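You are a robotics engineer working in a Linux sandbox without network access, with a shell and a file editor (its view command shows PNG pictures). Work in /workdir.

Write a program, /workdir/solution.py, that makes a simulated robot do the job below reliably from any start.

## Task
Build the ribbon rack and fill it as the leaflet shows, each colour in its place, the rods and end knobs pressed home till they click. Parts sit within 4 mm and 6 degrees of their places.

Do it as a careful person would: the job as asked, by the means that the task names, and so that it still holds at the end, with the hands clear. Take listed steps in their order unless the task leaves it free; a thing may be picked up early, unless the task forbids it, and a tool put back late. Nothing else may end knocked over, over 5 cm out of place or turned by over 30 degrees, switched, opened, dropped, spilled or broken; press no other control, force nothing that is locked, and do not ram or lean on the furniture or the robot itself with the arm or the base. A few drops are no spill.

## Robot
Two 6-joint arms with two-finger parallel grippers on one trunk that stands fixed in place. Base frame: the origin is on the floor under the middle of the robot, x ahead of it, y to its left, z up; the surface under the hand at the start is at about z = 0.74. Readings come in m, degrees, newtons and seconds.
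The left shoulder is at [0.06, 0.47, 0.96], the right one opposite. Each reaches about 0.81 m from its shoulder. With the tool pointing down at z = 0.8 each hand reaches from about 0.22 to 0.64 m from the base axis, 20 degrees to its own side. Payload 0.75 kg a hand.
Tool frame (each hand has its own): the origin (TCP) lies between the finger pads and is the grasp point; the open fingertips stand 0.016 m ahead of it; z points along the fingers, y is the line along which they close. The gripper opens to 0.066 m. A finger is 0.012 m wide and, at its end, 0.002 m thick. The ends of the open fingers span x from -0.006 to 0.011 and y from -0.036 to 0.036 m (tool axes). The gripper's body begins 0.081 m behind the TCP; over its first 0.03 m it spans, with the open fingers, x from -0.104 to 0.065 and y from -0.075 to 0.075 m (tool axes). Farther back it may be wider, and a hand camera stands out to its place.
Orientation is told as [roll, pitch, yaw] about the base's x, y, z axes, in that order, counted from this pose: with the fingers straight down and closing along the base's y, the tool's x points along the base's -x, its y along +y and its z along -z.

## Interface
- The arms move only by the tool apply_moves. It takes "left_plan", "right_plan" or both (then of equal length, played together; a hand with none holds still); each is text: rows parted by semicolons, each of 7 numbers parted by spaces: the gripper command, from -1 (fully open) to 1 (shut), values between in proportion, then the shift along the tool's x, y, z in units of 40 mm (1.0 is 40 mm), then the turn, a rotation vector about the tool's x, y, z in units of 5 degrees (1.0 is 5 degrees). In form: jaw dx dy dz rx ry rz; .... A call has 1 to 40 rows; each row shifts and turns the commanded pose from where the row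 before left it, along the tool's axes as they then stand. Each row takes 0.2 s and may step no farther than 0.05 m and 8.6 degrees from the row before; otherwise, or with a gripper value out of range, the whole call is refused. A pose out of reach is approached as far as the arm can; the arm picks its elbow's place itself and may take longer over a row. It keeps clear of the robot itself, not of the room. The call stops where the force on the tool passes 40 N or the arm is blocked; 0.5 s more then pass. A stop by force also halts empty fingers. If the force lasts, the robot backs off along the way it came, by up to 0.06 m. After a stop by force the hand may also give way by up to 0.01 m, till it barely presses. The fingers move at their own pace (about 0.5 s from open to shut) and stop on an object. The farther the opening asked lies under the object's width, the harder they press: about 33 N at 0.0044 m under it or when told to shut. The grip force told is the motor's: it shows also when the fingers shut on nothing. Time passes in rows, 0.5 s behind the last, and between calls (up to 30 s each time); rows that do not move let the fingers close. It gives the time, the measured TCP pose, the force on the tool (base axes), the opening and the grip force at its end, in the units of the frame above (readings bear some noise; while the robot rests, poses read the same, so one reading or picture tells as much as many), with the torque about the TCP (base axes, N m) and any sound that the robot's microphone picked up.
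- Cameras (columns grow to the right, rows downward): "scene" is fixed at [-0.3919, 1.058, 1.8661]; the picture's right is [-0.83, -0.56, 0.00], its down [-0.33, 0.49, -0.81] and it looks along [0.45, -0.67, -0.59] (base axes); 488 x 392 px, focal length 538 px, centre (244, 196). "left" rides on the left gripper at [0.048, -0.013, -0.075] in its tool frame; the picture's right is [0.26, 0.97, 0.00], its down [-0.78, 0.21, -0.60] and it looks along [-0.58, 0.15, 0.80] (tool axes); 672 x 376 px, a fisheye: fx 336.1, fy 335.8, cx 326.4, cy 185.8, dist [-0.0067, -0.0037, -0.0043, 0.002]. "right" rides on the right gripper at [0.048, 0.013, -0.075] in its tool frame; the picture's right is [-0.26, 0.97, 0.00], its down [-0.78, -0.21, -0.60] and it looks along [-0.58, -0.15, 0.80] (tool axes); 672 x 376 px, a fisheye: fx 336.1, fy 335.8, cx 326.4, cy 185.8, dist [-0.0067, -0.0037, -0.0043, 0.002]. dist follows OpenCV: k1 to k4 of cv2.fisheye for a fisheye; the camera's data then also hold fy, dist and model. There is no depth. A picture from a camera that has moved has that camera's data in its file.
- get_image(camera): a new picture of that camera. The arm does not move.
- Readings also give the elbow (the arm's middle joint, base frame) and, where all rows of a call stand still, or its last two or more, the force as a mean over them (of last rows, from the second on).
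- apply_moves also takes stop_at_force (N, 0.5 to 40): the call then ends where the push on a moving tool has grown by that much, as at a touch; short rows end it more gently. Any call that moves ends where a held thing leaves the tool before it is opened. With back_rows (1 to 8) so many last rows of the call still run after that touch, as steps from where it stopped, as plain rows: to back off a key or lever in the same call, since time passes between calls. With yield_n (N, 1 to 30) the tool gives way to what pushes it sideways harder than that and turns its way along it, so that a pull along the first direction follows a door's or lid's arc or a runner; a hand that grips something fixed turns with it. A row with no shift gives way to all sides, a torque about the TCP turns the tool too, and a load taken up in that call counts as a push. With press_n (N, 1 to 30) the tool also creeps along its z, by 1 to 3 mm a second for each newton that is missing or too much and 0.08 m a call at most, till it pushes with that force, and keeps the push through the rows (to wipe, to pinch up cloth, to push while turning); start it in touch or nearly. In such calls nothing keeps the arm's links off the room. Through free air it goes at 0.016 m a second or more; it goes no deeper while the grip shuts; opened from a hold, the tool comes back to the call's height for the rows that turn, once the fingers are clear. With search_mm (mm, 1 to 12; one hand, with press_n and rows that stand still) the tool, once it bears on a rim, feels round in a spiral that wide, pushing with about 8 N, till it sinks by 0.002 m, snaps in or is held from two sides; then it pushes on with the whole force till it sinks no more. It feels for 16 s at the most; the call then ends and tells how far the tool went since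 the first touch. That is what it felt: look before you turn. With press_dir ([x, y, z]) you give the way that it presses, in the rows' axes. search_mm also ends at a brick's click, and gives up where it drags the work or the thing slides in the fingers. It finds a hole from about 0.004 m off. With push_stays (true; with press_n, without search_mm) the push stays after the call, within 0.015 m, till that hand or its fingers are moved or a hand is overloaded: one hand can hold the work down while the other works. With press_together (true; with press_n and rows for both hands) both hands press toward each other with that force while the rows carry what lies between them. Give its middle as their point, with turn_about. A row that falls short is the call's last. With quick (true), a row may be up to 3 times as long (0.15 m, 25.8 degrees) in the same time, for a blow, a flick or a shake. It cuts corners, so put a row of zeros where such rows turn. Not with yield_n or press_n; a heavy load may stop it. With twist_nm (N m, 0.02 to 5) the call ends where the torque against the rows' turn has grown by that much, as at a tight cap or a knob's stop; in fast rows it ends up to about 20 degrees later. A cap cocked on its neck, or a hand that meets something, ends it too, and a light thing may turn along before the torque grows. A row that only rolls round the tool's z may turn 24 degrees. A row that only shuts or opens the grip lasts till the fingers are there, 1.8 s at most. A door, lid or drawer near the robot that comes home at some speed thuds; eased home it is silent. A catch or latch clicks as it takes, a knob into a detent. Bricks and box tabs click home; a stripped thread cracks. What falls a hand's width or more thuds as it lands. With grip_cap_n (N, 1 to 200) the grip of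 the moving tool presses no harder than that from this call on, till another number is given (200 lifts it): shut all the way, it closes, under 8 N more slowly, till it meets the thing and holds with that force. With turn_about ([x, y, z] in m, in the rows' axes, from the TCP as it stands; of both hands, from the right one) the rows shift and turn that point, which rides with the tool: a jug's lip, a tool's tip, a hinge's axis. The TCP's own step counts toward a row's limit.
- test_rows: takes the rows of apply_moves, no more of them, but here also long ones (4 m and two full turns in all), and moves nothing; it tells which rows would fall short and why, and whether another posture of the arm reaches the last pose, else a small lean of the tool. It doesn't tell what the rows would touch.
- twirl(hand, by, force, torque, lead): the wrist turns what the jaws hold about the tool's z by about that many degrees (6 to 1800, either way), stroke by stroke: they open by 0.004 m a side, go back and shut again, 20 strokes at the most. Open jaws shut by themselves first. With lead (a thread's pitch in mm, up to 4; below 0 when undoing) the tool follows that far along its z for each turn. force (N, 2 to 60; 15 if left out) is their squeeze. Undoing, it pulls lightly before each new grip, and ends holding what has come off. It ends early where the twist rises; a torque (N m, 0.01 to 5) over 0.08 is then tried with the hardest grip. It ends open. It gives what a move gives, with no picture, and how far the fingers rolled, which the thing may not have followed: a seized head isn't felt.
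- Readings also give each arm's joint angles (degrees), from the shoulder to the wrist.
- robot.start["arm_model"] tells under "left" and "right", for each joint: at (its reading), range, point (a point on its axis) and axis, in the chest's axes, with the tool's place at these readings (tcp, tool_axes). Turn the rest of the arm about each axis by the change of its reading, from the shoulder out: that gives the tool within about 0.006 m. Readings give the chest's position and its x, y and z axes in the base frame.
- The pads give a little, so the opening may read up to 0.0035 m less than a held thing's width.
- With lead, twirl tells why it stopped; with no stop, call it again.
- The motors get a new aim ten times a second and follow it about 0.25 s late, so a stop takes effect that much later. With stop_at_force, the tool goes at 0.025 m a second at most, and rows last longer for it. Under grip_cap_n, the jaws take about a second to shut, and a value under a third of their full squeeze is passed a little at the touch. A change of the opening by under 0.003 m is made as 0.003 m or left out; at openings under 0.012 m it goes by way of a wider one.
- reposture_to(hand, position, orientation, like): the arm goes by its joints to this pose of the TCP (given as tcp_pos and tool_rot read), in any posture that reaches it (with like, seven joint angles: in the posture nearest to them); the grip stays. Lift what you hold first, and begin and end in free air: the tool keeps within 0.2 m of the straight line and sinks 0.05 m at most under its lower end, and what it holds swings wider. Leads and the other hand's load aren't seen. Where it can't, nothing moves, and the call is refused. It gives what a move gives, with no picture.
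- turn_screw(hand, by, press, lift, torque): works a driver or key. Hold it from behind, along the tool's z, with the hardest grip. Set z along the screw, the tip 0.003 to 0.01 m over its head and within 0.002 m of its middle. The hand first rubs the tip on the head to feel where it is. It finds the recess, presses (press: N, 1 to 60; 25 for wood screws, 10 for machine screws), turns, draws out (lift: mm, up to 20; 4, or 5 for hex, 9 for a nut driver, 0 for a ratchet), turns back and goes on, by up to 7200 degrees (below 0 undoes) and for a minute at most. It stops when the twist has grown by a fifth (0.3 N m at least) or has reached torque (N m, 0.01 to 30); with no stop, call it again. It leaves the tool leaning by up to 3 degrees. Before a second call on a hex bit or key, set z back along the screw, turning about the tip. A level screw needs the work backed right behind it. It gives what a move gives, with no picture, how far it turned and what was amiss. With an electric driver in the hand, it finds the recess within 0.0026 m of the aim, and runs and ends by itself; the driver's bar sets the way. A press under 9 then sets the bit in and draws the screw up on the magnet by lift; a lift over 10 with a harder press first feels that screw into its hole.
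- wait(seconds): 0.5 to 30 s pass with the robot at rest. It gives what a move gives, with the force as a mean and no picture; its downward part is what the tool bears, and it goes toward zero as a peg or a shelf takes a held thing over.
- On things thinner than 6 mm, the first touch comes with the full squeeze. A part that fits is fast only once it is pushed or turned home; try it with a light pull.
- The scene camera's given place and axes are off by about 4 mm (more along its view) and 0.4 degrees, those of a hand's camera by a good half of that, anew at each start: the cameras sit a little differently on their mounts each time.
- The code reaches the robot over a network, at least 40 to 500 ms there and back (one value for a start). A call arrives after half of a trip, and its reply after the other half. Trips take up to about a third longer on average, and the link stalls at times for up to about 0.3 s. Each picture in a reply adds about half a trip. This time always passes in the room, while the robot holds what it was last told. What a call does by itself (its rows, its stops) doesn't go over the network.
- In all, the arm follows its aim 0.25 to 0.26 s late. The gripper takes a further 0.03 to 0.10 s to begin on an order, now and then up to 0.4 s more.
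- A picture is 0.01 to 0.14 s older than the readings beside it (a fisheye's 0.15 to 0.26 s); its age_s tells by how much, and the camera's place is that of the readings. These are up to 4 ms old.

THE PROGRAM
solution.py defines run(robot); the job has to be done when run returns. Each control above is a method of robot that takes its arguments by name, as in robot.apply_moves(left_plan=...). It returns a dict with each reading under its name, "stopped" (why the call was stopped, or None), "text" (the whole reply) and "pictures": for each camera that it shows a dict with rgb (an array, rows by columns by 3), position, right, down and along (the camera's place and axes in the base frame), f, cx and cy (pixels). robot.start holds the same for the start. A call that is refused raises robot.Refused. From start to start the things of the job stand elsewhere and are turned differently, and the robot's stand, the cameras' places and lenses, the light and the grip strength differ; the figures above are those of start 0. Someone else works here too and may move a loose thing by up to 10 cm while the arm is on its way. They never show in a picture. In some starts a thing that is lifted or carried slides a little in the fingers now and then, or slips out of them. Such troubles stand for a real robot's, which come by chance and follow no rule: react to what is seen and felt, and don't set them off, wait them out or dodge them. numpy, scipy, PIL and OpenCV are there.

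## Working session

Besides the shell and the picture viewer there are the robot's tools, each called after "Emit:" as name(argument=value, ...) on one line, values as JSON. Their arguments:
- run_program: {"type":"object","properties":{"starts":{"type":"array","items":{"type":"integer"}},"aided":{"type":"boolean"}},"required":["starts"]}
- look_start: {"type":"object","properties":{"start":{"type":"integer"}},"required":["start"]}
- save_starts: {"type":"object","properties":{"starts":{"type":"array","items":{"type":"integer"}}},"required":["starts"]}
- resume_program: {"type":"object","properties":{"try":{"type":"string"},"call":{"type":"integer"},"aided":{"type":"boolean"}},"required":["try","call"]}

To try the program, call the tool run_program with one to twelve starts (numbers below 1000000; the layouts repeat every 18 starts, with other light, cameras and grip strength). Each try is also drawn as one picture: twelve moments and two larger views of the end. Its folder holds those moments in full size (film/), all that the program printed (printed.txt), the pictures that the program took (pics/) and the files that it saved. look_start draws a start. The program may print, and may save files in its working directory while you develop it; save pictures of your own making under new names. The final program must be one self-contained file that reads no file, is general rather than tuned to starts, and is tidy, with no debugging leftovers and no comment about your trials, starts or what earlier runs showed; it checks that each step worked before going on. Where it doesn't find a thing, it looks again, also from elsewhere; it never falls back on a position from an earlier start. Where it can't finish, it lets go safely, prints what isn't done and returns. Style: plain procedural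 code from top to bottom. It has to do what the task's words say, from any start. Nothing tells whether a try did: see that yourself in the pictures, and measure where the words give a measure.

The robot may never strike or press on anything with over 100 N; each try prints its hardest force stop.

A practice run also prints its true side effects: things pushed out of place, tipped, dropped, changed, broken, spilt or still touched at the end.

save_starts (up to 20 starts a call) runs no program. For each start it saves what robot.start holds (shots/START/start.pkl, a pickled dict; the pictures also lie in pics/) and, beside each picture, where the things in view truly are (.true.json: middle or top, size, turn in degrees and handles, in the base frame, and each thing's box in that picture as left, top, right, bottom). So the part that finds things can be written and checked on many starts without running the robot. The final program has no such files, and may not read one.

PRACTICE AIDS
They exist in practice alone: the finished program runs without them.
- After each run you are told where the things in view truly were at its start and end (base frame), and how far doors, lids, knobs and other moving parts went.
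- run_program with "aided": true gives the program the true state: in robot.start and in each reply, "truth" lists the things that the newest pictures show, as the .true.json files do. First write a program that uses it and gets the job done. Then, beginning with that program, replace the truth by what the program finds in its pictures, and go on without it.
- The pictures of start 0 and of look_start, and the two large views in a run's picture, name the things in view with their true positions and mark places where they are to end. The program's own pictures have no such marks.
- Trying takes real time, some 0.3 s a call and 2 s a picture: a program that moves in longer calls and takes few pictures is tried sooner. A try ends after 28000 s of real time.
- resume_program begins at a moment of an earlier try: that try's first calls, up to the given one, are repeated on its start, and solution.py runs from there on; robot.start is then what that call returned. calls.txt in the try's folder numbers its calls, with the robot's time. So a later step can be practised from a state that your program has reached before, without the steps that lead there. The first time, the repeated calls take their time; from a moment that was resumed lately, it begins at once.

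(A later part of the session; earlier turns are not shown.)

```bash
cd /workdir/w; cat p8_job.py; cat p7_grasp.py
```

```text
# ---------------------------------------------------------------- looking round

def nearest_hand(point):
    """The hand that looks at a point best: an empty one, and the nearer."""
    return min(HANDS, key=lambda hand: np.linalg.norm(shoulder(hand) - point) + 0.3 * bool(held_by(hand)))


def view_of(point, distance, swung=0, hand=None):
    """Takes a picture of a point from above. Gives it unfitted."""
    hand = hand or nearest_hand(point)
    clear_way(hand, gaze(point, distance, bearing(hand, point) + swung, 35))
    T = plan_gaze(hand, point, distance, bearing(hand, point) + swung, 35)
    travel({hand: T}, {} if held_by(hand) else {hand: OPEN})
    return snap(hand)


def survey():
    """Finds the mat, the tray and the base, and reads the spools' colours."""
    spots = {"left": np.array([0.45, 0.26, TABLE]), "right": np.array([0.45, -0.38, TABLE])}
    for number, (azimuth, slant) in enumerate(((0, 27), (-25, 35), (25, 35), (0, 15), (-45, 40), (45, 40))):
        if number >= 3 and not lost("mat") and not lost("tray") and all(things[name]["sure"] for name in SPOOLS):
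            break
        travel({hand: gaze(spots[hand], 0.42, azimuth, slant) for hand in HANDS})
        for hand, name, middle in (("left", "mat", -0.1 * Y), ("right", "tray", 0 * Y)):
            view = snap(hand)
            if seen(follow([view], [name]), name, 0.7, 30) or find_holder(view, name, spots[hand] - middle, range(-30, 31, 5)):
                spots[hand] = apply(where(name), middle)
                if name == "tray":
                    read_colours(view)
    if lost("mat") or lost("tray"):
        raise Trouble("the mat or the tray is not in sight")
    world["middle"] = (apply(where("mat"), -0.0965 * Y) + where("tray")[:3, 3]) / 2
    put("stand", None, pose(None, world["middle"]), spread(0, 0))
    things["base"]["pose"] = pose(None, world["middle"])
    things["bar"]["pose"] = where("mat") @ shift(*BAR_HOME)
    locate("base")
    compare_arms()
    locate("bar")


def compare_arms(mm=0):
    """Lets both hands find the base, which tells how the arms stand to each other, be it some mm otherwise
    than reckoned."""
    for hand, name in (("left", "mat"), ("right", "tray")):
        at = arms[hand]["at"]
        world["cov"][at, at][10:13, 10:13] += np.eye(3) * (mm * MM) ** 2
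        unsettle(name, mm, 0)
    for hand in sorted(HANDS, key=lambda hand: hand != nearest_hand(where("base")[:3, 3])):
        for swung in (0, 25, -25):
            spot = where("base")[:3, 3]
            if find_holder(view_of(spot, 0.33, swung, hand), "base", spot, heading(where("base")) + np.arange(-10, 11, 5)):
                break


def recognise(views, name, spot):
    """Whether the first of some pictures shows a thing: where it was, in its holder that has been moved, or by itself."""
    view, carrier = views[0], root(name)
    follow([view], [name])
    if carrier in HOLDERS and (lost(name) or agreement(view["marks"], carrier)[1] < 0.7 or carrier not in view["marks"]):
        bare = carrier == "base" and family("base") == ["base"]
        yaws = range(0, 180, 6) if bare else heading(where(carrier)) + np.arange(-45, 46, 5)
        if not find_holder(view, carrier, spot + where(carrier)[:3, 3] - where(name)[:3, 3], yaws):
            return False
    if name in HOLDERS or (carrier in HOLDERS and seen(view["marks"], name, 0.7, 10)):
        return True
    found = find_loose(views, name, spot)
    if found and name in KNOBS:
        tell_ends(view, name)
    return found


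def locate(name, aside=0):
    """Finds a thing: looks where it last was, from several sides, and then all over the table, till two pictures
    agree on it. All views are swung aside by some degrees."""
    last = where(name)[:3, 3]
    last = np.array([np.clip(last[0], 0.3, 0.62), last[1], min(last[2], TABLE + 0.03)])
    others = sorted((world["middle"] + [x, y, 0] for x in (-0.08, 0.1) for y in (-0.5, -0.3, -0.1, 0.1, 0.3, 0.5)),
                    key=lambda spot: np.linalg.norm(spot - last))
    big = name in HOLDERS or name == "upright"
    for spot, swung in [(last, 0), (last, 40), (last, -40)] + [(spot, 0) for spot in others]:
        views = [view_of(spot, 0.38 if big else 0.3, swung + aside)]
        if not recognise(views, name, spot):
            continue
        for swung in (-30, 30, 0):
            T = where(name)
            view = view_of(T[:3, 3], 0.33 if big else 0.2, swung + aside)
            if recognise([view] + views, name, T[:3, 3]):
                distance, angle = apart(T, where(name))
                if distance < 0.02 and angle < 15:
                    return
                views.insert(0, view)
    raise Trouble(f"the {name} is not in sight")


# ---------------------------------------------------------------- placing the base
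# The base is drawn over the table, till both arms reach all of the rack.

BRIDGE = BASE_SIZE[1] - SLOT_Y - SLOT_HALF
DRAG, DRAG_RADIUS = 8.0, 0.09      # the base's friction in N, and its lever about the middle
PINCH_TWIST = 27                   # by so many degrees the fingers turn on the base before it turns with them


def rack_ease(B):
    """How easily the arms reach the farthest places of a rack whose base lies at B, and the nearest past the slab."""
    needs = [("left", [tool_pose((0.026, 0.075, 0.09), 0, lean) for lean in (15, 30, 45)])]
    for x, z in ((-0.058, 0.045), (0.087, 0.115)):
        needs.append(("left", [tool_pose((x, 0.097, z), yaw, lean) for yaw in (-60, -75, -90) for lean in (45, 55)]))
        needs.append(("right", [pose(turn(Y, -roll), (x, 0.046, z)) @ tool_pose((0, 0, 0), 90, 22) for roll in (0, 20, 40)]))
    nearest = apply(B, np.array([BAR_X, BAR_Y - BAR_LEGS, 0]) * MM)[0] / MM
    return min([nearest - 230] + [max(ease(hand, B @ T) for T in poses) for hand, poses in needs])


def level_pose(x, y, yaw):
    return pose(turn(Z, yaw), [x, y, TABLE + BASE_SIZE[2] * MM])


def slide_path(corners):
    """Poses of the base, close together, along a line through some (x, y, yaw)."""
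    path = []
    for a, b in zip(corners, corners[1:]):
        count = int(max(np.hypot(*np.subtract(b, a)[:2]) / 0.01, abs(b[2] - a[2]) / 5)) + 1
        path += [level_pose(*values) for values in np.linspace(a, b, count + 1)[1:]]
    return path


def plan_slide():
    """The way to a pose of the base at which the rack is in easy reach."""
    B, middle = where("base"), world["middle"]
    here = np.array([B[0, 3], B[1, 3], heading(B)])
    points = skin(things["base"]["shape"])
    points = points[(points[:, 2] < -0.015) & (abs(points[:, :2]) > [0.115, 0.105]).any(1)]
    around = obstacles("base", family("left") + family("right"))

    def room(T):
        return clearance(apply(moved(T, Z * 0.002), points), around, 0.02, 0)

    goals = [(x, y, yaw) for x in middle[0] + np.arange(-0.085, 0.021, 0.015) for y in middle[1] + np.arange(-0.07, 0.071, 0.01)
             for yaw in range(-20, 21, 10)]
    worths = [min(rack_ease(level_pose(*goal)), 32) - 40 * np.hypot(*(goal - here)[:2]) - abs(goal[2]) / 10
              - abs(wrap(goal[2] - here[2])) / 20 - 1500 * max(0, 0.014 - room(level_pose(*goal))) for goal in goals]
    goal = np.array(goals[int(np.argmax(worths))])
    if 60 < here[2] - goal[2] or here[2] - goal[2] < -130:
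        here[2] = here[2] % 360
    ways = [[here, goal]]
    ways += [[here, (x, y, here[2]), (x, y, goal[2]), goal] for x in middle[0] - np.array([0.03, 0.06])
             for y in middle[1] + np.arange(-0.03, 0.031, 0.01)]
    paths = [slide_path(corners) for corners in ways]
    return max(paths, key=lambda path: min(0.012, *map(room, path[2:] + path[-1:])) - len(path) * 2e-4)


def bridge_grips():
    """The ways to pinch the strip between the base's slot and its edge."""
    middle = (SLOT_Y + SLOT_HALF + BASE_SIZE[1]) / 2
    return [style((SLOT_X + x, middle, -8), yaw, lean, 8, BRIDGE, abs(lean - 25) / 100 + abs(x) / 150, play=7)
            for lean in (-20, 0, 15, 30, 45) for yaw in (0, 180) for x in (0, -25, 25)]


def drag_to(hand, goal):
    """Draws the base a short way, leading by the force and the torque that its friction takes."""
    B, G = where("base"), on("base", hand)
    twist = to_twist(inverse(B) @ goal)
    drag = unit([twist[0], twist[1], twist[5] * DRAG_RADIUS]) * DRAG
    push_with(hand, B[:3, :2] @ drag[:2], B[:3, 3], Z * drag[2] * DRAG_RADIUS)
    arms[hand]["weight"] = 2
    hand_over("base", hand)
    try:
        drive({hand: [T @ G for T in line(B, goal, 6, 2.5)]}, rest=1, free=False)
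    finally:
        push_with(hand)
        things["base"].update(parent=None, pose=where("base"))
    if not find_pinched(hand) or apart(where("base"), goal)[0] > 0.05:
        raise Trouble("the base has not followed the hand")
    log("   drag", tw(on("base", hand)).round(1), "short", tw(inverse(where("base")) @ goal).round(1), "base", tw(where("base")).round(1), "T", world["reply"][hand + "_wrist_torque"], "gap %.1f" % (arms[hand]["gap"] / MM))


def find_pinched(hand):
    """Looks how the base has turned between the fingers."""
    B, pinch = where("base"), on("base", hand)[:3, 3]
    turned = [B @ pose(turn(Z, angle), pinch) @ pose(None, -pinch) for angle in (0, -7, 7, -14, 14)]
    things["base"]["lost"] = True
    marks = try_poses([snap(hand)], "base", [level_pose(*T[:2, 3], heading(T)) for T in turned], level(3, 3, 0.5, 0.5))
    return seen(marks, "base", 0.65, 40)


def release_base(hand, way):
    """Turns the fingers square to the slot again, so that they cannot jam in it, and takes them out."""
    arms[hand]["weight"] = 0
    reset_aim(hand, arms[hand]["aim"], 1.5)
    for _ in range(3):
        G = pose(way["grasp"][:3, :3], on("base", hand)[:3, 3])
        drive({hand: line(where(hand), where("base") @ G, 6, 4)}, free=False)
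        if arms[hand]["gap"] < way["width"] + MM:
            break
        find_pinched(hand)
    log("   release", tw(on("base", hand)).round(1), "gap %.1f" % (arms[hand]["gap"] / MM))
    grip(hand, max(way["opening"], arms[hand]["gap"] + 4 * MM))
    move(hand, where(hand) @ shift(0, 0, -45), 8)
    put("base", None, level_pose(*where("base")[:2, 3], heading(where("base"))), spread([2, 2, 0.1], [0.05, 0.05, 1]))


def slide_base(path):
    """Draws the base along as much of a path as one hand can follow."""
    options, around = [], obstacles("base", family("left") + family("right"))
    yawed = np.cumsum([wrap(heading(B) - heading(A)) for A, B in zip([where("base")] + path, path)])
    for hand in HANDS:
        for way in bridge_grips():
            G, points = way["grasp"], hand_points(hand, way["opening"])
            tools = [B @ pose(turn(Z, np.clip(yaw, -PINCH_TWIST, PINCH_TWIST)) @ G[:3, :3], G[:3, 3])
                     for B, yaw in zip(path, yawed)]
            eases = np.minimum.accumulate([min(ease(hand, where("base") @ G @ shift(0, 0, -back)) for back in (0, 30))]
                                          + [min(ease(hand, T), ease(hand, B @ G)) for B, T in zip(path, tools)])
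            clear = np.minimum.accumulate([eased > -1 and clearance(apply(T, points), around) > 4 * MM
                                           for eased, T in zip(eases[1:], tools)])
            for least, fewest in ((8, 3), (4, 3), (-1, 1)):
                count = np.sum((eases[1:] > least) & clear)
                if count >= min(fewest, len(path)):
                    options.append((least, count + min(eases[count], 20) / 5 - 4 * way["cost"], count, hand, way))
    if not options:
        raise Trouble("no hand reaches the base's slot")
    count, hand, way = max(options, key=lambda option: option[:2])[2:]
    log("   slide", hand, count, "of", len(path), tw(way["grasp"]).round())
    make_room(OTHER[hand])
    travel({hand: raised(hand, where("base") @ way["grasp"], TABLE + 0.1)}, {hand: way["opening"]})
    for back in (28, 0):
        unsettle("base", 2, 1)
        marks = look(hand, ["base"])
        if not seen(marks, "base", 0.7, 30, [OUTLINE]) or not seen(marks, "base", 0.15, 30, [HOLLOW]):
            raise Trouble("the base is not where it was")
        move(hand, where("base") @ way["grasp"] @ shift(0, 0, -back), 15 if back else 6)
    try:
        grip(hand, 0, 4)
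        if abs(arms[hand]["gap"] - way["width"] + MM) > 3 * MM:
            raise Trouble("the base is not between the fingers")
        for last in list(range(4, count - 1, 5)) + [count - 1]:
            drag_to(hand, path[last])
    finally:
        release_base(hand, way)
    for name in HOLDERS:
        unsettle(name, 3, 1)
    look(hand, ["base"])


def place_base():
    for attempt in range(8):
        if rack_ease(where("base")) > (22 if attempt < 3 else 14) and abs(heading(where("base"))) < 30:
            return
        try:
            slide_base(plan_slide())
        except Trouble as trouble:
            print(f"base: {trouble}")
            locate("base")
    raise Trouble("the base would not come within reach")


# ---------------------------------------------------------------- grasps
# A grasp is the tool's pose in a part's frame. A style is a grasp with the part's width there and a cost;
# it stands for all the grasps that the part's symmetries make of it.

ROLLS = [pose(turn(Y, angle)) for angle in range(0, 360, 10)]
RELEASE = 10 * MM      # by so much the fingers open to let go


def style(place, yaw, lean, depth, width, cost, side=np.eye(4), play=17, last=True):
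    """place: the point between the pads, in mm; depth: how far that lies ahead of the TCP; last: the part may
    be put in its place by this grasp."""
    G = shift(*place) @ side @ tool_pose((0, 0, 0), yaw, lean) @ shift(-2.5, 0, -depth)
    return {"grasp": G, "width": width * MM, "opening": min(OPEN, (width + play) * MM), "cost": cost + depth / 80, "last": last}


def styles(name):
    """The ways to hold a part, those that put it in its place first, and its symmetries."""
    if name in SPOOLS:
        return ([style((0, 0, 0), 90, lean, depth, 55.4, abs(lean - 15) / 200)
                 for lean, depth in ((0, 1), (12, 1), (22, 1), (22, 6), (45, 11), (60, 11))],
                ROLLS + [R @ pose(turn(X, 180)) for R in ROLLS])
    if name in KNOBS:
        both = [(-1, 20, 8), (-1, 20, 12), (-1, 35, 8), (-1, 35, 13), (-1, 50, 10), (-1, 50, 14)]
        return ([style((0, y, 0), yaw, lean, depth, 25.6, abs(lean - 35) / 300, last=yaw > 0)
                 for yaw, more in ((90, [(-3, 50, 12), (-2, 62, 13), (-2, 72, 12)]),
                                   (-90, [(-1, 0, 11), (4, 0, 13), (3, 10, 12), (3, 20, 12), (2, 62, 13), (2, 72, 12)]))
                 for y, lean, depth in both + more]
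                + [style((0, 0, z), yaw, 0, 11, 17.8, 0.3, play=14, last=False) for yaw in (0, 180) for z in (0, 3)]), ROLLS
    if name in RODS:
        end = ROD_ENDS[RODS.index(name)]
        return ([style((0, -18, 0), 90, lean, depth, 11.4, abs(35 - lean) / 200)
                 for lean, depth in ((20, 8), (35, 9), (50, 11))]
                + [style((0, -1.5, 0), -90, lean, depth, 21.4, 0, last=False)
                   for lean, depth in ((0, 5), (15, 5), (30, 7), (15, 10))]
                + [style((0, -s, 0), yaw, lean, depth, 11.4, abs(30 - lean) / 200, last=False) for s in (37, end - 37)
                   for yaw in (90, -90) for lean, depth in ((0, 11), (20, 11), (35, 6))]), ROLLS
    if name == "upright":
        return [style((12, 0, 85), 0, lean, 3, 18.8, abs(lean - 25) / 200, play=26)
                for lean in (0, 15, 25, 35, 45)], [np.eye(4)]
    return ([style((0, -56, 0), 90, lean, 8, 13.8, max(0, lean - 20) / 50) for lean in (0, 12, 24, 37)]
            + [style((0, y, 0), 90, lean, 8, 13.8, 0, last=False) for y, leans in
               ((-56, (-15, 50)), (0, (0, 20, 40)), (56, (-45, -30, -15, 0, 15, 30))) for lean in leans]
            + [style((0, y, 0), yaw, lean, depth, 13.8, depth / 20 - 0.5 + askew / 20, pose(turn(Y, 90 + askew)), play, False)
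               for y in (-24, 24) for yaw in (90, -90) for lean in (-35, -20, 0, 20, 40)
               for depth, play, askew in ((11, 12, 0), (14.5, 9, 0), (14, 11, 18))]
            + [style((0, y, 0), 90, lean, 11, 13.8, 0, pose(turn(Y, 180)), last=False) for y in (0, 18) for lean in (0, 20, 35)]
            ), [np.eye(4), pose(turn(Z, 180))]


def merit(hand, T, points, around):
    """From below 0 (not possible) to 1: how well a tool pose, and the way to it along the fingers, suits a hand."""
    eased = ease(hand, T)
    if eased > 0:
        eased = min(eased, ease(hand, T @ shift(0, 0, -50)) + 5)
    if eased <= 0:
        return -1
    clear = min(clearance(apply(T @ shift(0, 0, -back), points), around, 0.012) + back * 0.1 * MM for back in (0, 20, 45))
    roots = clearance(apply(T, points[points[:, 2] < -0.03]), around)
    return min(eased / 30, 1) ** 0.5 * np.clip(min((clear - 0.5 * MM) / (4 * MM), (roots - 4 * MM) / (12 * MM)), -1, 1)


def grasp_options(hand, name, poses, ways, play=OPEN):
    """For each of some styles, with the part at the first of some poses and the fingers open by no more than
    some play: its merit and its best grasp. The part passes through the other poses."""
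    T, before = poses[0], {key: things[name][key] for key in ("parent", "pose")}
    things[name].update(parent=None, pose=T)
    around, beside = (obstacles(hand, family(OTHER[hand]) + but) for but in ([], [name]))
    things[name].update(before)
    options, symmetries = [], styles(name)[1]
    for way in ways:
        points, shut = (hand_points(hand, gap) for gap in (min(way["opening"], way["width"] + play), way["width"]))
        best = -1, way["grasp"]
        for G in sorted((S @ way["grasp"] for S in symmetries), key=lambda G: (T @ G)[2, 2]):
            most = np.exp(-way["cost"] - 0.4 * (1 + (T @ G)[2, 2]))
            if most > best[0] and (T @ G)[2, 2] < -0.2:
                worth = min(merit(hand, T @ G, points, around), clearance(apply(T @ G, shut), beside, 4 * MM) / (4 * MM) + 0.1)
                if most * worth > best[0]:
                    worth = min([worth] + [2 * merit(hand, P @ G, shut, beside) for P in poses[1:]])
                    best = max(best, (most * worth, G), key=lambda option: option[0])
        options.append(dict(way, merit=best[0], grasp=best[1]))
    return options


def wrist_of(G):
    return G[:3, 3] - G[:3, 2] * HAND_LENGTH


def meeting(grasps):
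    """The best pose in the air for a part that both hands hold by these grasps, and its merit."""
    across = unit(wrist_of(grasps["right"]) - wrist_of(grasps["left"]))
    normal = unit(np.cross(grasps["left"][:3, 2] + grasps["right"][:3, 2], across))
    own = np.column_stack([np.cross(across, normal), across, normal])
    wanted = np.column_stack([-Z, -Y, np.cross(Z, Y)])
    poses = [pose(turn(Y, -ahead) @ turn(Z, yaw) @ turn(X, bank) @ wanted @ own.T, [x, 0, 0.99])
             for x in (0.33, 0.39) for ahead in (0, 25) for yaw in (-30, 0, 30) for bank in (-15, 15)]
    merits = [min(ease(hand, T @ G @ shift(0, 0, -back)) for hand, G in grasps.items() for back in (0, 70)) for T in poses]
    return poses[int(np.argmax(merits))], max(merits) / 30


def plan_passing(name, giver, starts, ends, least):
    """The best way, if better than least, to pass a part from one of some grasps to one of some others."""
    taker, up, best = OTHER[giver], pose(None, 2 * Z), (least, None)
    for a in sorted(starts, key=lambda way: -way["merit"]):
        around = hand_solids(giver, up @ a["grasp"], a["width"] + 0.008)
        for b in sorted(ends, key=lambda way: -way["merit"]):
            points = hand_points(taker, b["opening"])
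            most = 0.6 * min(a["merit"], b["merit"]) + 0.05 * (a["merit"] + b["merit"])
            for G in (S @ b["grasp"] for S in styles(name)[1][::2 if name != "bar" else 1]):
                if (most <= best[0] or min(a["merit"], b["merit"]) <= 0 or G[:3, 2] @ a["grasp"][:3, 2] < -0.5
                        or np.linalg.norm(wrist_of(G) - wrist_of(a["grasp"])) < 0.19):
                    continue
                clear = clearance(apply(up @ G, points), around)
                bodies = clearance(apply(up @ G, points[points[:, 2] < -0.04]), around, 0.05)
                worth = most * min(1, clear / (5 * MM), (bodies - 0.01) / 0.03)
                if worth > best[0]:
                    T, room = meeting({giver: a["grasp"], taker: G})
                    if worth * min(room, 1) > best[0]:
                        best = worth * min(room, 1), [(giver, a, a["grasp"], None), (taker, dict(b, grasp=G), b["grasp"], T)]
    return best


def plan_carry(name, goals, hands, start=None):
    """How to get a part, from where it is or from a start, to its goals in one of these hands: a list of steps,
    each a hand, a style with the grasp to take, the grasp as it is counted from then on, and the pose at which
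    the part is passed over. Also gives whether these steps get that far; if not, they only change the hold."""
    ways, holder = styles(name)[0], things[name]["parent"] if start is None else None
    ends = {hand: grasp_options(hand, name, goals, [way for way in ways if way["last"]], RELEASE) for hand in hands}
    if holder in HANDS:
        gap = arms[holder]["gap"]
        held = {"grasp": on(name, holder), "width": gap, "opening": min(OPEN, gap + RELEASE), "cost": 0, "merit": 1}
        starts = {holder: [held], OTHER[holder]: []}
        direct = [(holder, held, grasp_options(holder, name, goals, [held])[0])] * (holder in hands)
    else:
        starts = {hand: grasp_options(hand, name, [where(name) if start is None else start], ways) for hand in HANDS}
        direct = [(hand, a, b) for hand in hands for a, b in zip(starts[hand], ends[hand])]
    best = max([(0.02, None)] + [(min(a["merit"], b["merit"]), [(hand, a, b["grasp"], None)]) for hand, a, b in direct],
               key=lambda plan: plan[0])
    for taker in hands if best[0] < 0.3 else ():
        best = max(best, plan_passing(name, OTHER[taker], starts[OTHER[taker]], ends[taker], best[0]), key=lambda plan: plan[0])
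    if best[1]:
        return best[1], True
    if holder in HANDS:
        best = plan_passing(name, holder, [held], [dict(way, merit=np.exp(-way["cost"])) for way in ways], 0.02)
    else:
        best = max([best] + [(a["merit"], [(hand, a, a["grasp"], None)]) for hand in HANDS for a in starts[hand]],
                   key=lambda plan: plan[0])
    return best[1] or [], False


def resting_poses(hand):
    """Free poses on the table at which a hand can leave what it holds, the best first."""
    name, around = held_by(hand), obstacles(hand, family(OTHER[hand]))
    G, points, own = on(name, hand), hand_points(hand, arms[hand]["gap"] + RELEASE), skin(things[name]["shape"])
    spots = [world["middle"] + [x, y, 0] for x in np.arange(-0.13, 0.14, 0.04) for y in np.arange(-0.52, 0.53, 0.04)]
    spots = [spot for spot in spots if clearance(spot[None] + Z * 4 * MM, around, 0.05, 0) > 0.035]
    options = []
    for rest, _ in rests(name):
        rest = min((rest @ S for S in styles(name)[1]), key=lambda T: (T @ G)[2, 2])
        for yaw in range(0, 360, 45):
            poses = [pose(turn(Z, yaw), spot) @ rest for spot in spots]
            worths = [min(merit(hand, T @ G, points, around), clearance(apply(T, own), around, 0.03, 0) / 0.03) for T in poses]
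            options.append((max(worths), poses[int(np.argmax(worths))]))
    return [T for worth, T in sorted(options, key=lambda option: -option[0]) if worth > 0.15]


def plan_brace(spot, other_tool):
    """The left tool's pose on the upright at which its shut fingertips bear on the back, at or near a spot.
    other_tool: where the right hand will be."""
    U, points = where("upright"), hand_points("left", 0)
    around = obstacles("left", family("right") + ["upright"])
    other = hand_solids("right", other_tool, arms["right"]["gap"])
    plate, roots, best = things["upright"]["shape"]["solids"][0], points[points[:, 2] < -0.03], (0, None)
    for lower in (0, 0.02, 0.04, 0.06):
        for yaw in range(-135, -29, 15):
            for lean in (45, 55, 65, 75):
                T = tool_pose((0, 0, 0), yaw, lean)
                turned = apply(T, points)
                tip = turned[np.argmin(turned[:, 1] + 9 * (points[:, 2] < 0.01))]
                T = moved(T, np.array([spot[0], UPRIGHT_HALF * MM, spot[2] - lower]) - tip)
                most = np.exp(-abs(yaw + 90) / 300 - lower / 0.04)
                if most > best[0] and spot[2] - lower > 0.025:
                    worth = min(merit("left", U @ T, points, around), depths(plate, apply(T, roots)).min() / 0.02,
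                                (clearance(apply(U @ T, roots), other, 0.06) - 0.01) / 0.03)
                    best = max(best, (most * worth, T), key=lambda option: option[0])
    if best[1] is None:
        raise Trouble("the left hand cannot get behind the upright")
    return best[1]
```

```bash
cd /workdir/w; cat p2_shapes.py; cat p5_move.py
```

```text
# ---------------------------------------------------------------- shapes (given in mm)
# The rack's frame lies in the middle of the base's top: x along the slot toward the upright's tall end,
# y along the rods toward the upright. Every part has these axes when it is in its place.

OUTLINE, CREASE, HOLLOW = 0, 1, 2      # an edge shows only against the background, always, or as a dark hole's rim
FAINT = 3                              # an outline in front of something of the same colour


def edge_points(points, along, face_a, face_b, kind, spacing):
    count = len(points)
    index = np.arange(count) - count // 2
    rank = np.where(index == 0, 16, np.minimum(index & -index, 16))
    columns = [points * MM] + [np.broadcast_to(v, (count, 3)) for v in (along, face_a, face_b)]
    return np.column_stack(columns + [np.full(count, kind), rank * spacing * MM, np.zeros(count)])


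def straight_edge(a, b, face_a, face_b, kind, margin=2.0):
    length = np.linalg.norm(np.subtract(b, a))
    steps = np.arange(margin, length - margin + 0.01, 1.5)
    steps += (length - margin - steps[-1]) / 2
    along = unit(np.subtract(b, a))
    return edge_points(a + steps[:, None] * along, along, face_a, face_b, kind, 1.5)


def round_edge(centre, face, radius, kind):
    count = 16 if radius < 6 else 32 if radius < 15 else 96
    angles = np.arange(count)[:, None] * 2 * np.pi / count
    across = unit(np.cross(face, [0.3, 0.5, 0.8]))
    out = across * np.cos(angles) + np.cross(face, across) * np.sin(angles)
    wall = -out if kind == HOLLOW else out
    return edge_points(centre + radius * out, np.cross(face, out), face, wall, kind, 2 * np.pi * radius / count)


def prism(outline, axis, low, high, kinds=(OUTLINE, CREASE, OUTLINE), margin=2.0):
    """A convex outline drawn out along an axis. kinds: those of the low, high and side edges, or None."""
    outline = np.array(outline, float)
    runs = np.roll(outline, -1, 0) - outline
    normals = np.insert([unit([v, -u]) for u, v in runs], axis, 0, axis=1)
    up = np.eye(3)[axis]
    lows, highs = np.insert(outline, axis, low, axis=1), np.insert(outline, axis, high, axis=1)
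    edges = []
    for i, normal in enumerate(normals):
        j = (i + 1) % len(normals)
        for kind, a, b, face in zip(kinds, (lows[i], highs[i], lows[j]), (lows[j], highs[j], highs[j]),
                                    (-up, up, normals[j])):
            if kind is not None:
                edges.append(straight_edge(a, b, normal, face, kind, margin))
    corners = np.vstack([lows, highs]) * MM
    planes = np.vstack([normals, -up, up])
    return {"corners": corners, "planes": planes, "offsets": (corners @ planes.T).max(0), "edges": edges}


def block(xs, ys, zs, kinds=(None, None, None), margin=2.0):
    return prism([(xs[0], ys[0]), (xs[1], ys[0]), (xs[1], ys[1]), (xs[0], ys[1])], 2, *zs, kinds, margin)


def drum(centre, axis, low, high, radius, rims=(None, None), sides=True):
    """A cylinder. rims: the kinds of its low and high rims, or None."""
    centre = np.array(centre, float)
    ends = [centre + axis * low, centre + axis * high]
    edges = [round_edge(end, face, radius, kind) for end, face, kind in zip(ends, (-axis, axis), rims)
             if kind is not None]
    corners = np.vstack([round_edge(end, axis, radius, CREASE)[::1 if radius < 6 else 2 if radius < 15 else 4, :3]
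                         for end in ends])
    return {"corners": corners, "start": ends[0] * MM, "axis": axis, "length": (high - low) * MM,
            "radius": radius * MM, "sides": sides, "edges": edges}


def hull(corners):
    """The convex body round some corners."""
    corners = np.array(corners, float) * MM
    planes = np.unique(ConvexHull(corners).equations.round(6), axis=0)
    return {"corners": corners, "planes": planes[:, :3], "offsets": -planes[:, 3], "edges": []}


def shape(colour, solids, marks=(), rounding=0):
    """marks: edges that belong to no solid; rounding: the radius of the first solid's edges."""
    for solid in solids:
        solid["centre"] = (solid["corners"].min(0) + solid["corners"].max(0)) / 2
        solid["reach"] = np.linalg.norm(solid["corners"] - solid["centre"], axis=1).max() * 1.02
    for rows in solids[0]["edges"]:
        rows[:, 14] = rounding * MM
    edges = [rows for solid in solids for rows in solid["edges"]] + list(marks)
    return {"colour": colour, "solids": solids, "edges": np.vstack(edges + [np.zeros((0, 15))])}


SLOT_X, SLOT_Y, SLOT_HALF = 15.4, 74.75, 9.1
BASE_SIZE, FEET = (120, 110, 28), 2.5
BAR_X, BAR_Y, BAR_LEGS = -105.0, -9.9, 50.0
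BAR_SHOULDER, BAR_FOOT = 21.0, 33.0
UPRIGHT_HALF, TENON = 8.85, 22.3
ROD_HOLES = [(-72.0, 42.0), (0.0, 76.9), (72.0, 111.7)]
ROD_ENDS = [111.0, 92.7, 74.3]
PEG, COLLAR, TIP = 12.0, 7.5, 9.8
SPOOL_WIDTH, SPOOL_RADIUS = 18.0, 28.0
KNOB_HALF, KNOB_RADIUS = 9.0, 12.95


def base_shape():
    x, y, height = BASE_SIZE
    rim = np.array([(-45.9, 64.7, 0), (74.0, 64.7, 0), (74.0, 84.6, 0), (-45.9, 84.6, 0)])
    marks = [straight_edge(rim[i], rim[(i + 1) % 4], Z, wall, HOLLOW) for i, wall in enumerate((Y, -X, -Y, X))]
    marks += [round_edge([BAR_X, BAR_Y + s * BAR_LEGS, -0.5], Z, 3.2, HOLLOW) for s in (-1, 1)]
    return shape("beech", [block((-x, x), (-y, y), (FEET - height, 0), (OUTLINE, CREASE, None), 6)], marks)


def upright_shape():
    plate = prism([(-99.7, 0), (99.7, 0), (99.7, 141.2), (50.7, 141.2), (-99.7, 69.6)], 1, -UPRIGHT_HALF, UPRIGHT_HALF,
                  (CREASE, CREASE, OUTLINE))
    plate["edges"] = [rows[(rows[:, 2] > 0) | (abs(rows[:, 0]) > 61 * MM)] for rows in plate["edges"]]
    tenon = block((-59.8, 59.8), (-UPRIGHT_HALF, UPRIGHT_HALF), (-TENON, 0), (OUTLINE, None, OUTLINE))
    holes = [round_edge([x, -UPRIGHT_HALF, z], -Y, 5.0, HOLLOW) for x, z in ROD_HOLES]
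    return shape("walnut", [plate, tenon], holes)


def rod_shape(end):
    return shape("beech", [drum((0, 0, 0), Y, 0, PEG, 5.0, (None, OUTLINE)),
                           drum((0, 0, 0), Y, -COLLAR, 0, 10.95, (CREASE, CREASE)),
                           drum((0, 0, 0), Y, TIP - end, -COLLAR, 6.0, (OUTLINE, None)),
                           drum((0, 0, 0), Y, -end, TIP - end, 3.95, (CREASE, None))])


def knob_shape():
    return shape("walnut", [drum((0, 0, 0), Y, -KNOB_HALF, KNOB_HALF, KNOB_RADIUS, (OUTLINE, OUTLINE))],
                 [round_edge([0, KNOB_HALF, 0], Y, 4.15, HOLLOW)], 2.1)


def spool_shape(colour):
    half = SPOOL_WIDTH / 2
    return shape(colour, [drum((0, 0, 0), Y, -half, half, SPOOL_RADIUS, (CREASE, CREASE), False)],
                 [round_edge([0, s * half, 0], s * Y, 7.9, HOLLOW) for s in (-1, 1)])


def bar_shape():
    beam = block((-6.9, 6.9), (-63.8, 63.8), (-7.1, 7.1), (OUTLINE, OUTLINE, OUTLINE), 3)
    legs = [drum((0, s * BAR_LEGS, 0), Z, -BAR_SHOULDER, -7, 5.9, (OUTLINE, None)) for s in (-1, 1)]
    pegs = [drum((0, s * BAR_LEGS, 0), Z, 0.5 - BAR_FOOT, -BAR_SHOULDER, 2.9, (OUTLINE, None)) for s in (-1, 1)]
    return shape("walnut", [beam] + legs + pegs, rounding=2.8)


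ROD_HOMES = [(119.7 - 52.1 * k, -66.3, 22.3) for k in range(3)]
KNOB_HOMES = [(-45.3, -75.9 - 55.2 * k, 19.4) for k in range(3)]
BAR_HOME = (-112.3, -121.3, 41.0)


def mat_shape():
    cradles = [block((x - 10.5, x + 10.5), (y - s - 3.5, y - s + 3.5), (6, 20))
               for (x, y, _), end in zip(ROD_HOMES, ROD_ENDS) for s in (17, end - 19)]
    cradles += [block((x - 14, x + 14), (y - 7, y + 7), (6, 10)) for x, y, _ in KNOB_HOMES]
    cradles += [block((-56, 56), (y - 5, y + 5), (6, 24.5)) for y in (-15.5, 15.5)]
    cradles += [block((-127, -99), (-184, -58), (6, 18.5))]
    return shape("felt", [block((-150, 150), (-221.5, 28.5), (0, 6), (None, OUTLINE, None), 4)] + cradles)


def tray_shape():
    rails = [block((x + s * 23 - 3.5, x + s * 23 + 3.5), (-112, 112), (6, 13)) for x in (-98, 0, 98) for s in (-1, 1)]
    return shape("plywood", [block((-150, 150), (-120, 120), (1.1, 6), (OUTLINE, OUTLINE, None), 4)] + rails)


def stand_shape():
    """The room that the leaflet's stand takes, from the middle between the mat and the tray."""
    return shape(None, [hull([(x, y, z) for x, z in ((165, 0), (400, 0), (400, 330), (350, 330)) for y in (-250, 250)])])


def slab_shape():
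    """The slab on which the robot's arms stand."""
    return shape(None, [block((-250, 185), (-600, 600), (770, 831))])


FINGER_OUTLINE = [[(9.5, 0, 15.7), (-1.4, 0, 15.7), (-11.7, 2.9, -12), (-23.3, 6.1, -45)],
                  [(8.4, 2.4, 15.5), (13.1, 12.5, -8), (18.6, 24.1, -35)]]
FINGER_BODY = [[(9.5, 0, 15.7), (-1.4, 0, 15.7), (8.4, 2.4, 15.7), (-1, 2.4, 15.7), (13.1, 12.5, -8), (-10, 12.5, -8),
                (19.5, 25, -37), (-21, 25, -37), (19.5, 5, -37), (-21, 5, -37)],
               [(x, y, z) for x, z in ((19.5, -37), (26.5, -43), (28, -52), (22, -85), (-25, -85), (-31, -50),
                                       (-21, -37)) for y in (5.5, 28)]]


def finger_shape(side, outlined):
    """A finger with its inner face at y = 0; outlined: with the edges that the hand's own camera sees."""
    mirror = np.array([1, side, 1])
    marks = []
    for outline in FINGER_OUTLINE if outlined else []:
        outline = np.array(outline) * mirror
        for a, b in zip(outline, outline[1:]):
            out = np.cross(b - a, a - [48, 0, -75])
            out = unit(out) * np.sign(out @ (a - mirror * [5, 6, -10]))
            marks.append(straight_edge(a, b, out, out, CREASE))
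    return shape("finger", [hull(np.array(corners) * mirror) for corners in FINGER_BODY], marks)


def hand_shape():
    return shape("finger", [block((-40, 30), (-75, 75), (-125, -81)), block((-110, -30), (-24, 24), (-135, -81)),
                            block((25, 65), (-25, 25), (-100, -72)), drum((0, 0, 0), Z, -230, -125, 36, sides=False)])


# ---------------------------------------------------------------- moving
# A joint rests short of its command: it sags under the arm's weight, and friction holds it within a band.
# A second filter follows the commanded pose, the sags and the bands, and the commands lead by that lag.

LAG = np.array([-2.6, -1.5, -1.0, -1.0, 0.15, 1.04, 0.43, 0.16, 0.21, 0.13])     # four sags a metre, six bands
LAG_SPREAD = np.array([0.35, 0.5, 2.0, 2.0, 0.03, 0.12, 0.07, 0.04, 0.04, 0.04])
AIM_NOISE = spread(0.55, 0.15)
STIFFNESS = np.array([2.8, 4.2, 4.0, 1.15, 2.7, 0.23])                           # N m a degree
OPEN = 66 * MM


class Trouble(Exception):
    """A step has not worked."""


def start_arms(robot):
    start_filter(robot.start)
    world.update(robot=robot, reply=robot.start)
    for hand, arm in arms.items():
        arm.update(opening=OPEN, ways=np.zeros(6), lag=LAG, weight=0, push=np.zeros(6), sighted=False,
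                   lag_cov=np.diag(np.r_[np.zeros(6), LAG_SPREAD] ** 2))
        reset_aim(hand, resting_aim(hand), 0.7)


def joint_twists(hand, q):
    """The tool's twist in the room for a degree of each joint."""
    _, points, axes = links(hand, q)
    return np.column_stack([np.cross(points, axes), axes]).T * DEG


def lag_slopes(hand, q, ways):
    T, points, axes = links(hand, q)
    lever = np.einsum("ij,ij->i", np.cross(Z, T[:3, 3] - T[:3, 2] * 0.1 - points), axes)
    return np.hstack([np.diag(lever)[:, 1:5], np.diag(ways * [1, 0.2 + 1.8 * lever[1], 1, 1, 1, 1])])


def lag(hand, q, ways):
    """By how many degrees the commands lie ahead of the joints."""
    arm = arms[hand]
    T = links(hand, q)[0]
    force = arm["push"][:3] + Z * arm["weight"]
    wrench = np.r_[force, np.cross(T[:3, 3], force) + arm["push"][3:]]
    return lag_slopes(hand, q, ways) @ arm["lag"] + wrench @ joint_twists(hand, q) / DEG / STIFFNESS


def push_with(hand, force=(0, 0, 0), point=(0, 0, 0), torque=(0, 0, 0)):
    """From now on the commands lead by as much as a hand needs for a force at a point of the room and a torque."""
    arms[hand]["push"] = np.r_[force, np.cross(point - where(hand)[:3, 3], force) + torque]


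def resting_aim(hand):
    """The command that keeps an arm where it is."""
    q = joints_for(hand, arms[hand]["read"])
    return links(hand, q + lag(hand, q, np.zeros(6)))[0]


def reset_aim(hand, T, share):
    """Takes T for the commanded pose, give or take a share of the bands and sags."""
    arm = arms[hand]
    q = joints_for(hand, T)
    A = joint_twists(hand, q) * share * (arm["lag"][4:] + 0.4)
    arm.update(aim=T, lag_cov=block_diag(A @ A.T, arm["lag_cov"][6:, 6:]))


def learn_lag(hand, before):
    """Corrects the lags by the joints that have clearly moved the way they were led."""
    arm = arms[hand]
    q = joints_for(hand, arm["read"])
    ahead = joints_for(hand, arm["aim"]) - q - lag(hand, q, np.zeros(6))
    beyond = abs(ahead) > lag(hand, q, np.ones(6)) - lag(hand, q, np.zeros(6)) + 0.2
    led = (arm["ways"] != 0) & ((abs(q - before) > 0.4) | arm["far"])
    arm["ways"], led = np.where(beyond & ~led, np.sign(ahead), arm["ways"]), led | beyond
    if not led.any():
        return
    to_joints = np.linalg.inv(joint_twists(hand, q))
    A = np.hstack([-to_joints, lag_slopes(hand, q, arm["ways"])])[led]
    noise = to_joints @ adjoint(arm["read"])
    noise = (noise @ AIM_NOISE @ noise.T + np.eye(6) * 0.06 ** 2)[np.ix_(led, led)]
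    cov = arm["lag_cov"] + np.diag(np.r_[np.zeros(6), LAG_SPREAD * 0.06] ** 2)
    A0 = adjoint(arm["read"])
    cov[:6, :6] += A0 @ spread(0.1, 0.02) @ A0.T
    miss = (joints_for(hand, arm["aim"]) - q - lag(hand, q, arm["ways"]))[led]
    if miss @ np.linalg.solve(A @ cov @ A.T + noise, miss) > 30:
        cov[:6, :6] += A0 @ spread(2, 0.4) @ A0.T
    gain = cov @ A.T @ np.linalg.inv(A @ cov @ A.T + noise)
    change = gain @ miss
    arm.update(aim=from_twist(change[:6]) @ arm["aim"], lag=arm["lag"] + change[6:], lag_cov=cov - gain @ A @ cov)


def reading_for(hand, T):
    """What the readings say when the tool is truly at T."""
    distance, angle = apart(where(hand), T)
    T = T @ from_twist(-to_twist(things[hand]["pose"]) * np.exp(-(distance + angle * 0.003) / 0.06))
    read = T
    for _ in range(3):
        read = read @ inverse(true_tool(hand, read)[0]) @ T
    return read


def line(A, B, step=30, twist=5):
    """Poses on the straight way from A to B, one for each row; step in mm, twist in degrees."""
    distance, angle = apart(A, B)
    count = int(max(distance / (step * MM), angle / twist)) + 1
    return [blend(A, B, (k + 1) / count) for k in range(count)]


def sweep(hand, A, B):
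    """Poses on the way from A to B by the joints."""
    a, b = joints_for(hand, A), joints_for(hand, B)
    poses = [links(hand, a + (b - a) * part)[0] for part in np.linspace(0, 1, 7)]
    distance, angle = np.sum([apart(P, Q) for P, Q in zip(poses, poses[1:])], axis=0)
    count = int(max(distance / 0.04, angle / 7.5)) + 1
    return [links(hand, a + (b - a) * (k + 1) / count)[0] for k in range(count - 1)] + [B]


def rows_for(hand, path, opening):
    """The rows that take the tool along a path of true poses."""
    arm, rows = arms[hand], []
    reached, ways, stretch = joints_for(hand, arm["read"]), np.zeros(6), np.zeros(6)
    for T in path:
        q = joints_for(hand, reading_for(hand, T))
        step = np.where(abs(q - reached) > 0.05, q - reached, 0)
        stretch = np.where(step * stretch < 0, step, stretch + step)
        ways, reached = np.sign(stretch), reached + step
        for aim in line(arm["aim"], links(hand, q + lag(hand, q, ways))[0], 49, 8.4):
            rows.append(np.r_[1 - 2 * opening / OPEN, to_twist(inverse(arm["aim"]) @ aim) / np.repeat([0.04, 5 * DEG], 3)])
            arm["aim"] = aim
    arm.update(ways=np.where(abs(stretch) > 0.5, ways, 0), far=abs(stretch) > 2)
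    return rows


def held_by(hand):
    return next((name for name, thing in things.items() if thing["parent"] == hand and not name.startswith(hand)), None)


def listen(reply):
    sounds = " ".join(row for row in reply["text"].split("\n") if row.startswith("heard"))
    world["clicked"] = world.get("clicked") or "snap" in sounds or "click" in sounds
    return reply


def take_reply(reply):
    world["reply"] = listen(reply)
    for hand in HANDS:
        note_pose(hand, read_pose(reply, hand))
        note_gap(hand, reply[hand + "_finger_gap"])


def drive(paths, openings=None, rest=2, free=True, **options):
    """Takes the hands along their paths of true poses. free: they are not meant to touch anything."""
    plans, before = {}, {hand: joints_for(hand, arms[hand]["read"]) for hand in paths}
    for hand, path in paths.items():
        arms[hand]["opening"] = (openings or {}).get(hand, arms[hand]["opening"])
        plans[hand] = rows_for(hand, path, arms[hand]["opening"])
    count = max(len(rows) for rows in plans.values()) + rest
    for hand, rows in plans.items():
        rows += [np.r_[1 - 2 * arms[hand]["opening"] / OPEN, np.zeros(6)]] * (count - len(rows))
    for first in range(0, count, 40):
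        texts = {hand + "_plan": "; ".join(" ".join(f"{value:.6f}" for value in row) for row in rows[first:first + 40])
                 for hand, rows in plans.items()}
        take_reply(world["robot"].apply_moves(**texts, **options))
        stopped, cut_short = world["reply"]["stopped"], any("out of reach" in key for key in world["reply"])
        for hand in HANDS:
            if stopped:
                reset_aim(hand, arms[hand]["read"], 0.7)
            elif cut_short and hand in paths:
                reset_aim(hand, resting_aim(hand), 4)
            name = held_by(hand)
            if name and arms[hand]["gap"] < 5 * MM:
                things[name].update(parent=None, pose=where(name), lost=True)
                arms[hand]["weight"] = 0
                raise Trouble(f"the {name} has slipped from the fingers")
        if stopped:
            raise Trouble(f"a move was stopped: {stopped}")
        if cut_short:
            return
    for hand in paths:
        if free:
            learn_lag(hand, before[hand])


def move(hand, T, step=30, **options):
    drive({hand: line(where(hand), T, step, min(5, step / 2))}, **options)


def grip(hand, opening, rest=3):
    drive({hand: []}, {hand: opening}, rest)


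def snap(hand):
    view = make_view(hand, listen(world["robot"].get_image(camera=hand))["pictures"][hand])
    if not arms[hand]["sighted"]:
        arms[hand]["sighted"] = find_eye(view) > 0.9
    return view


def look(hand, sought=()):
    return follow([snap(hand)], sought)


def tool_pose(p, yaw=0, pitch=0):
    """A pose with the fingers down, then swung forward by pitch and turned by yaw."""
    return pose(turn(Z, yaw) @ turn(Y, -pitch) @ DOWN, p)
```

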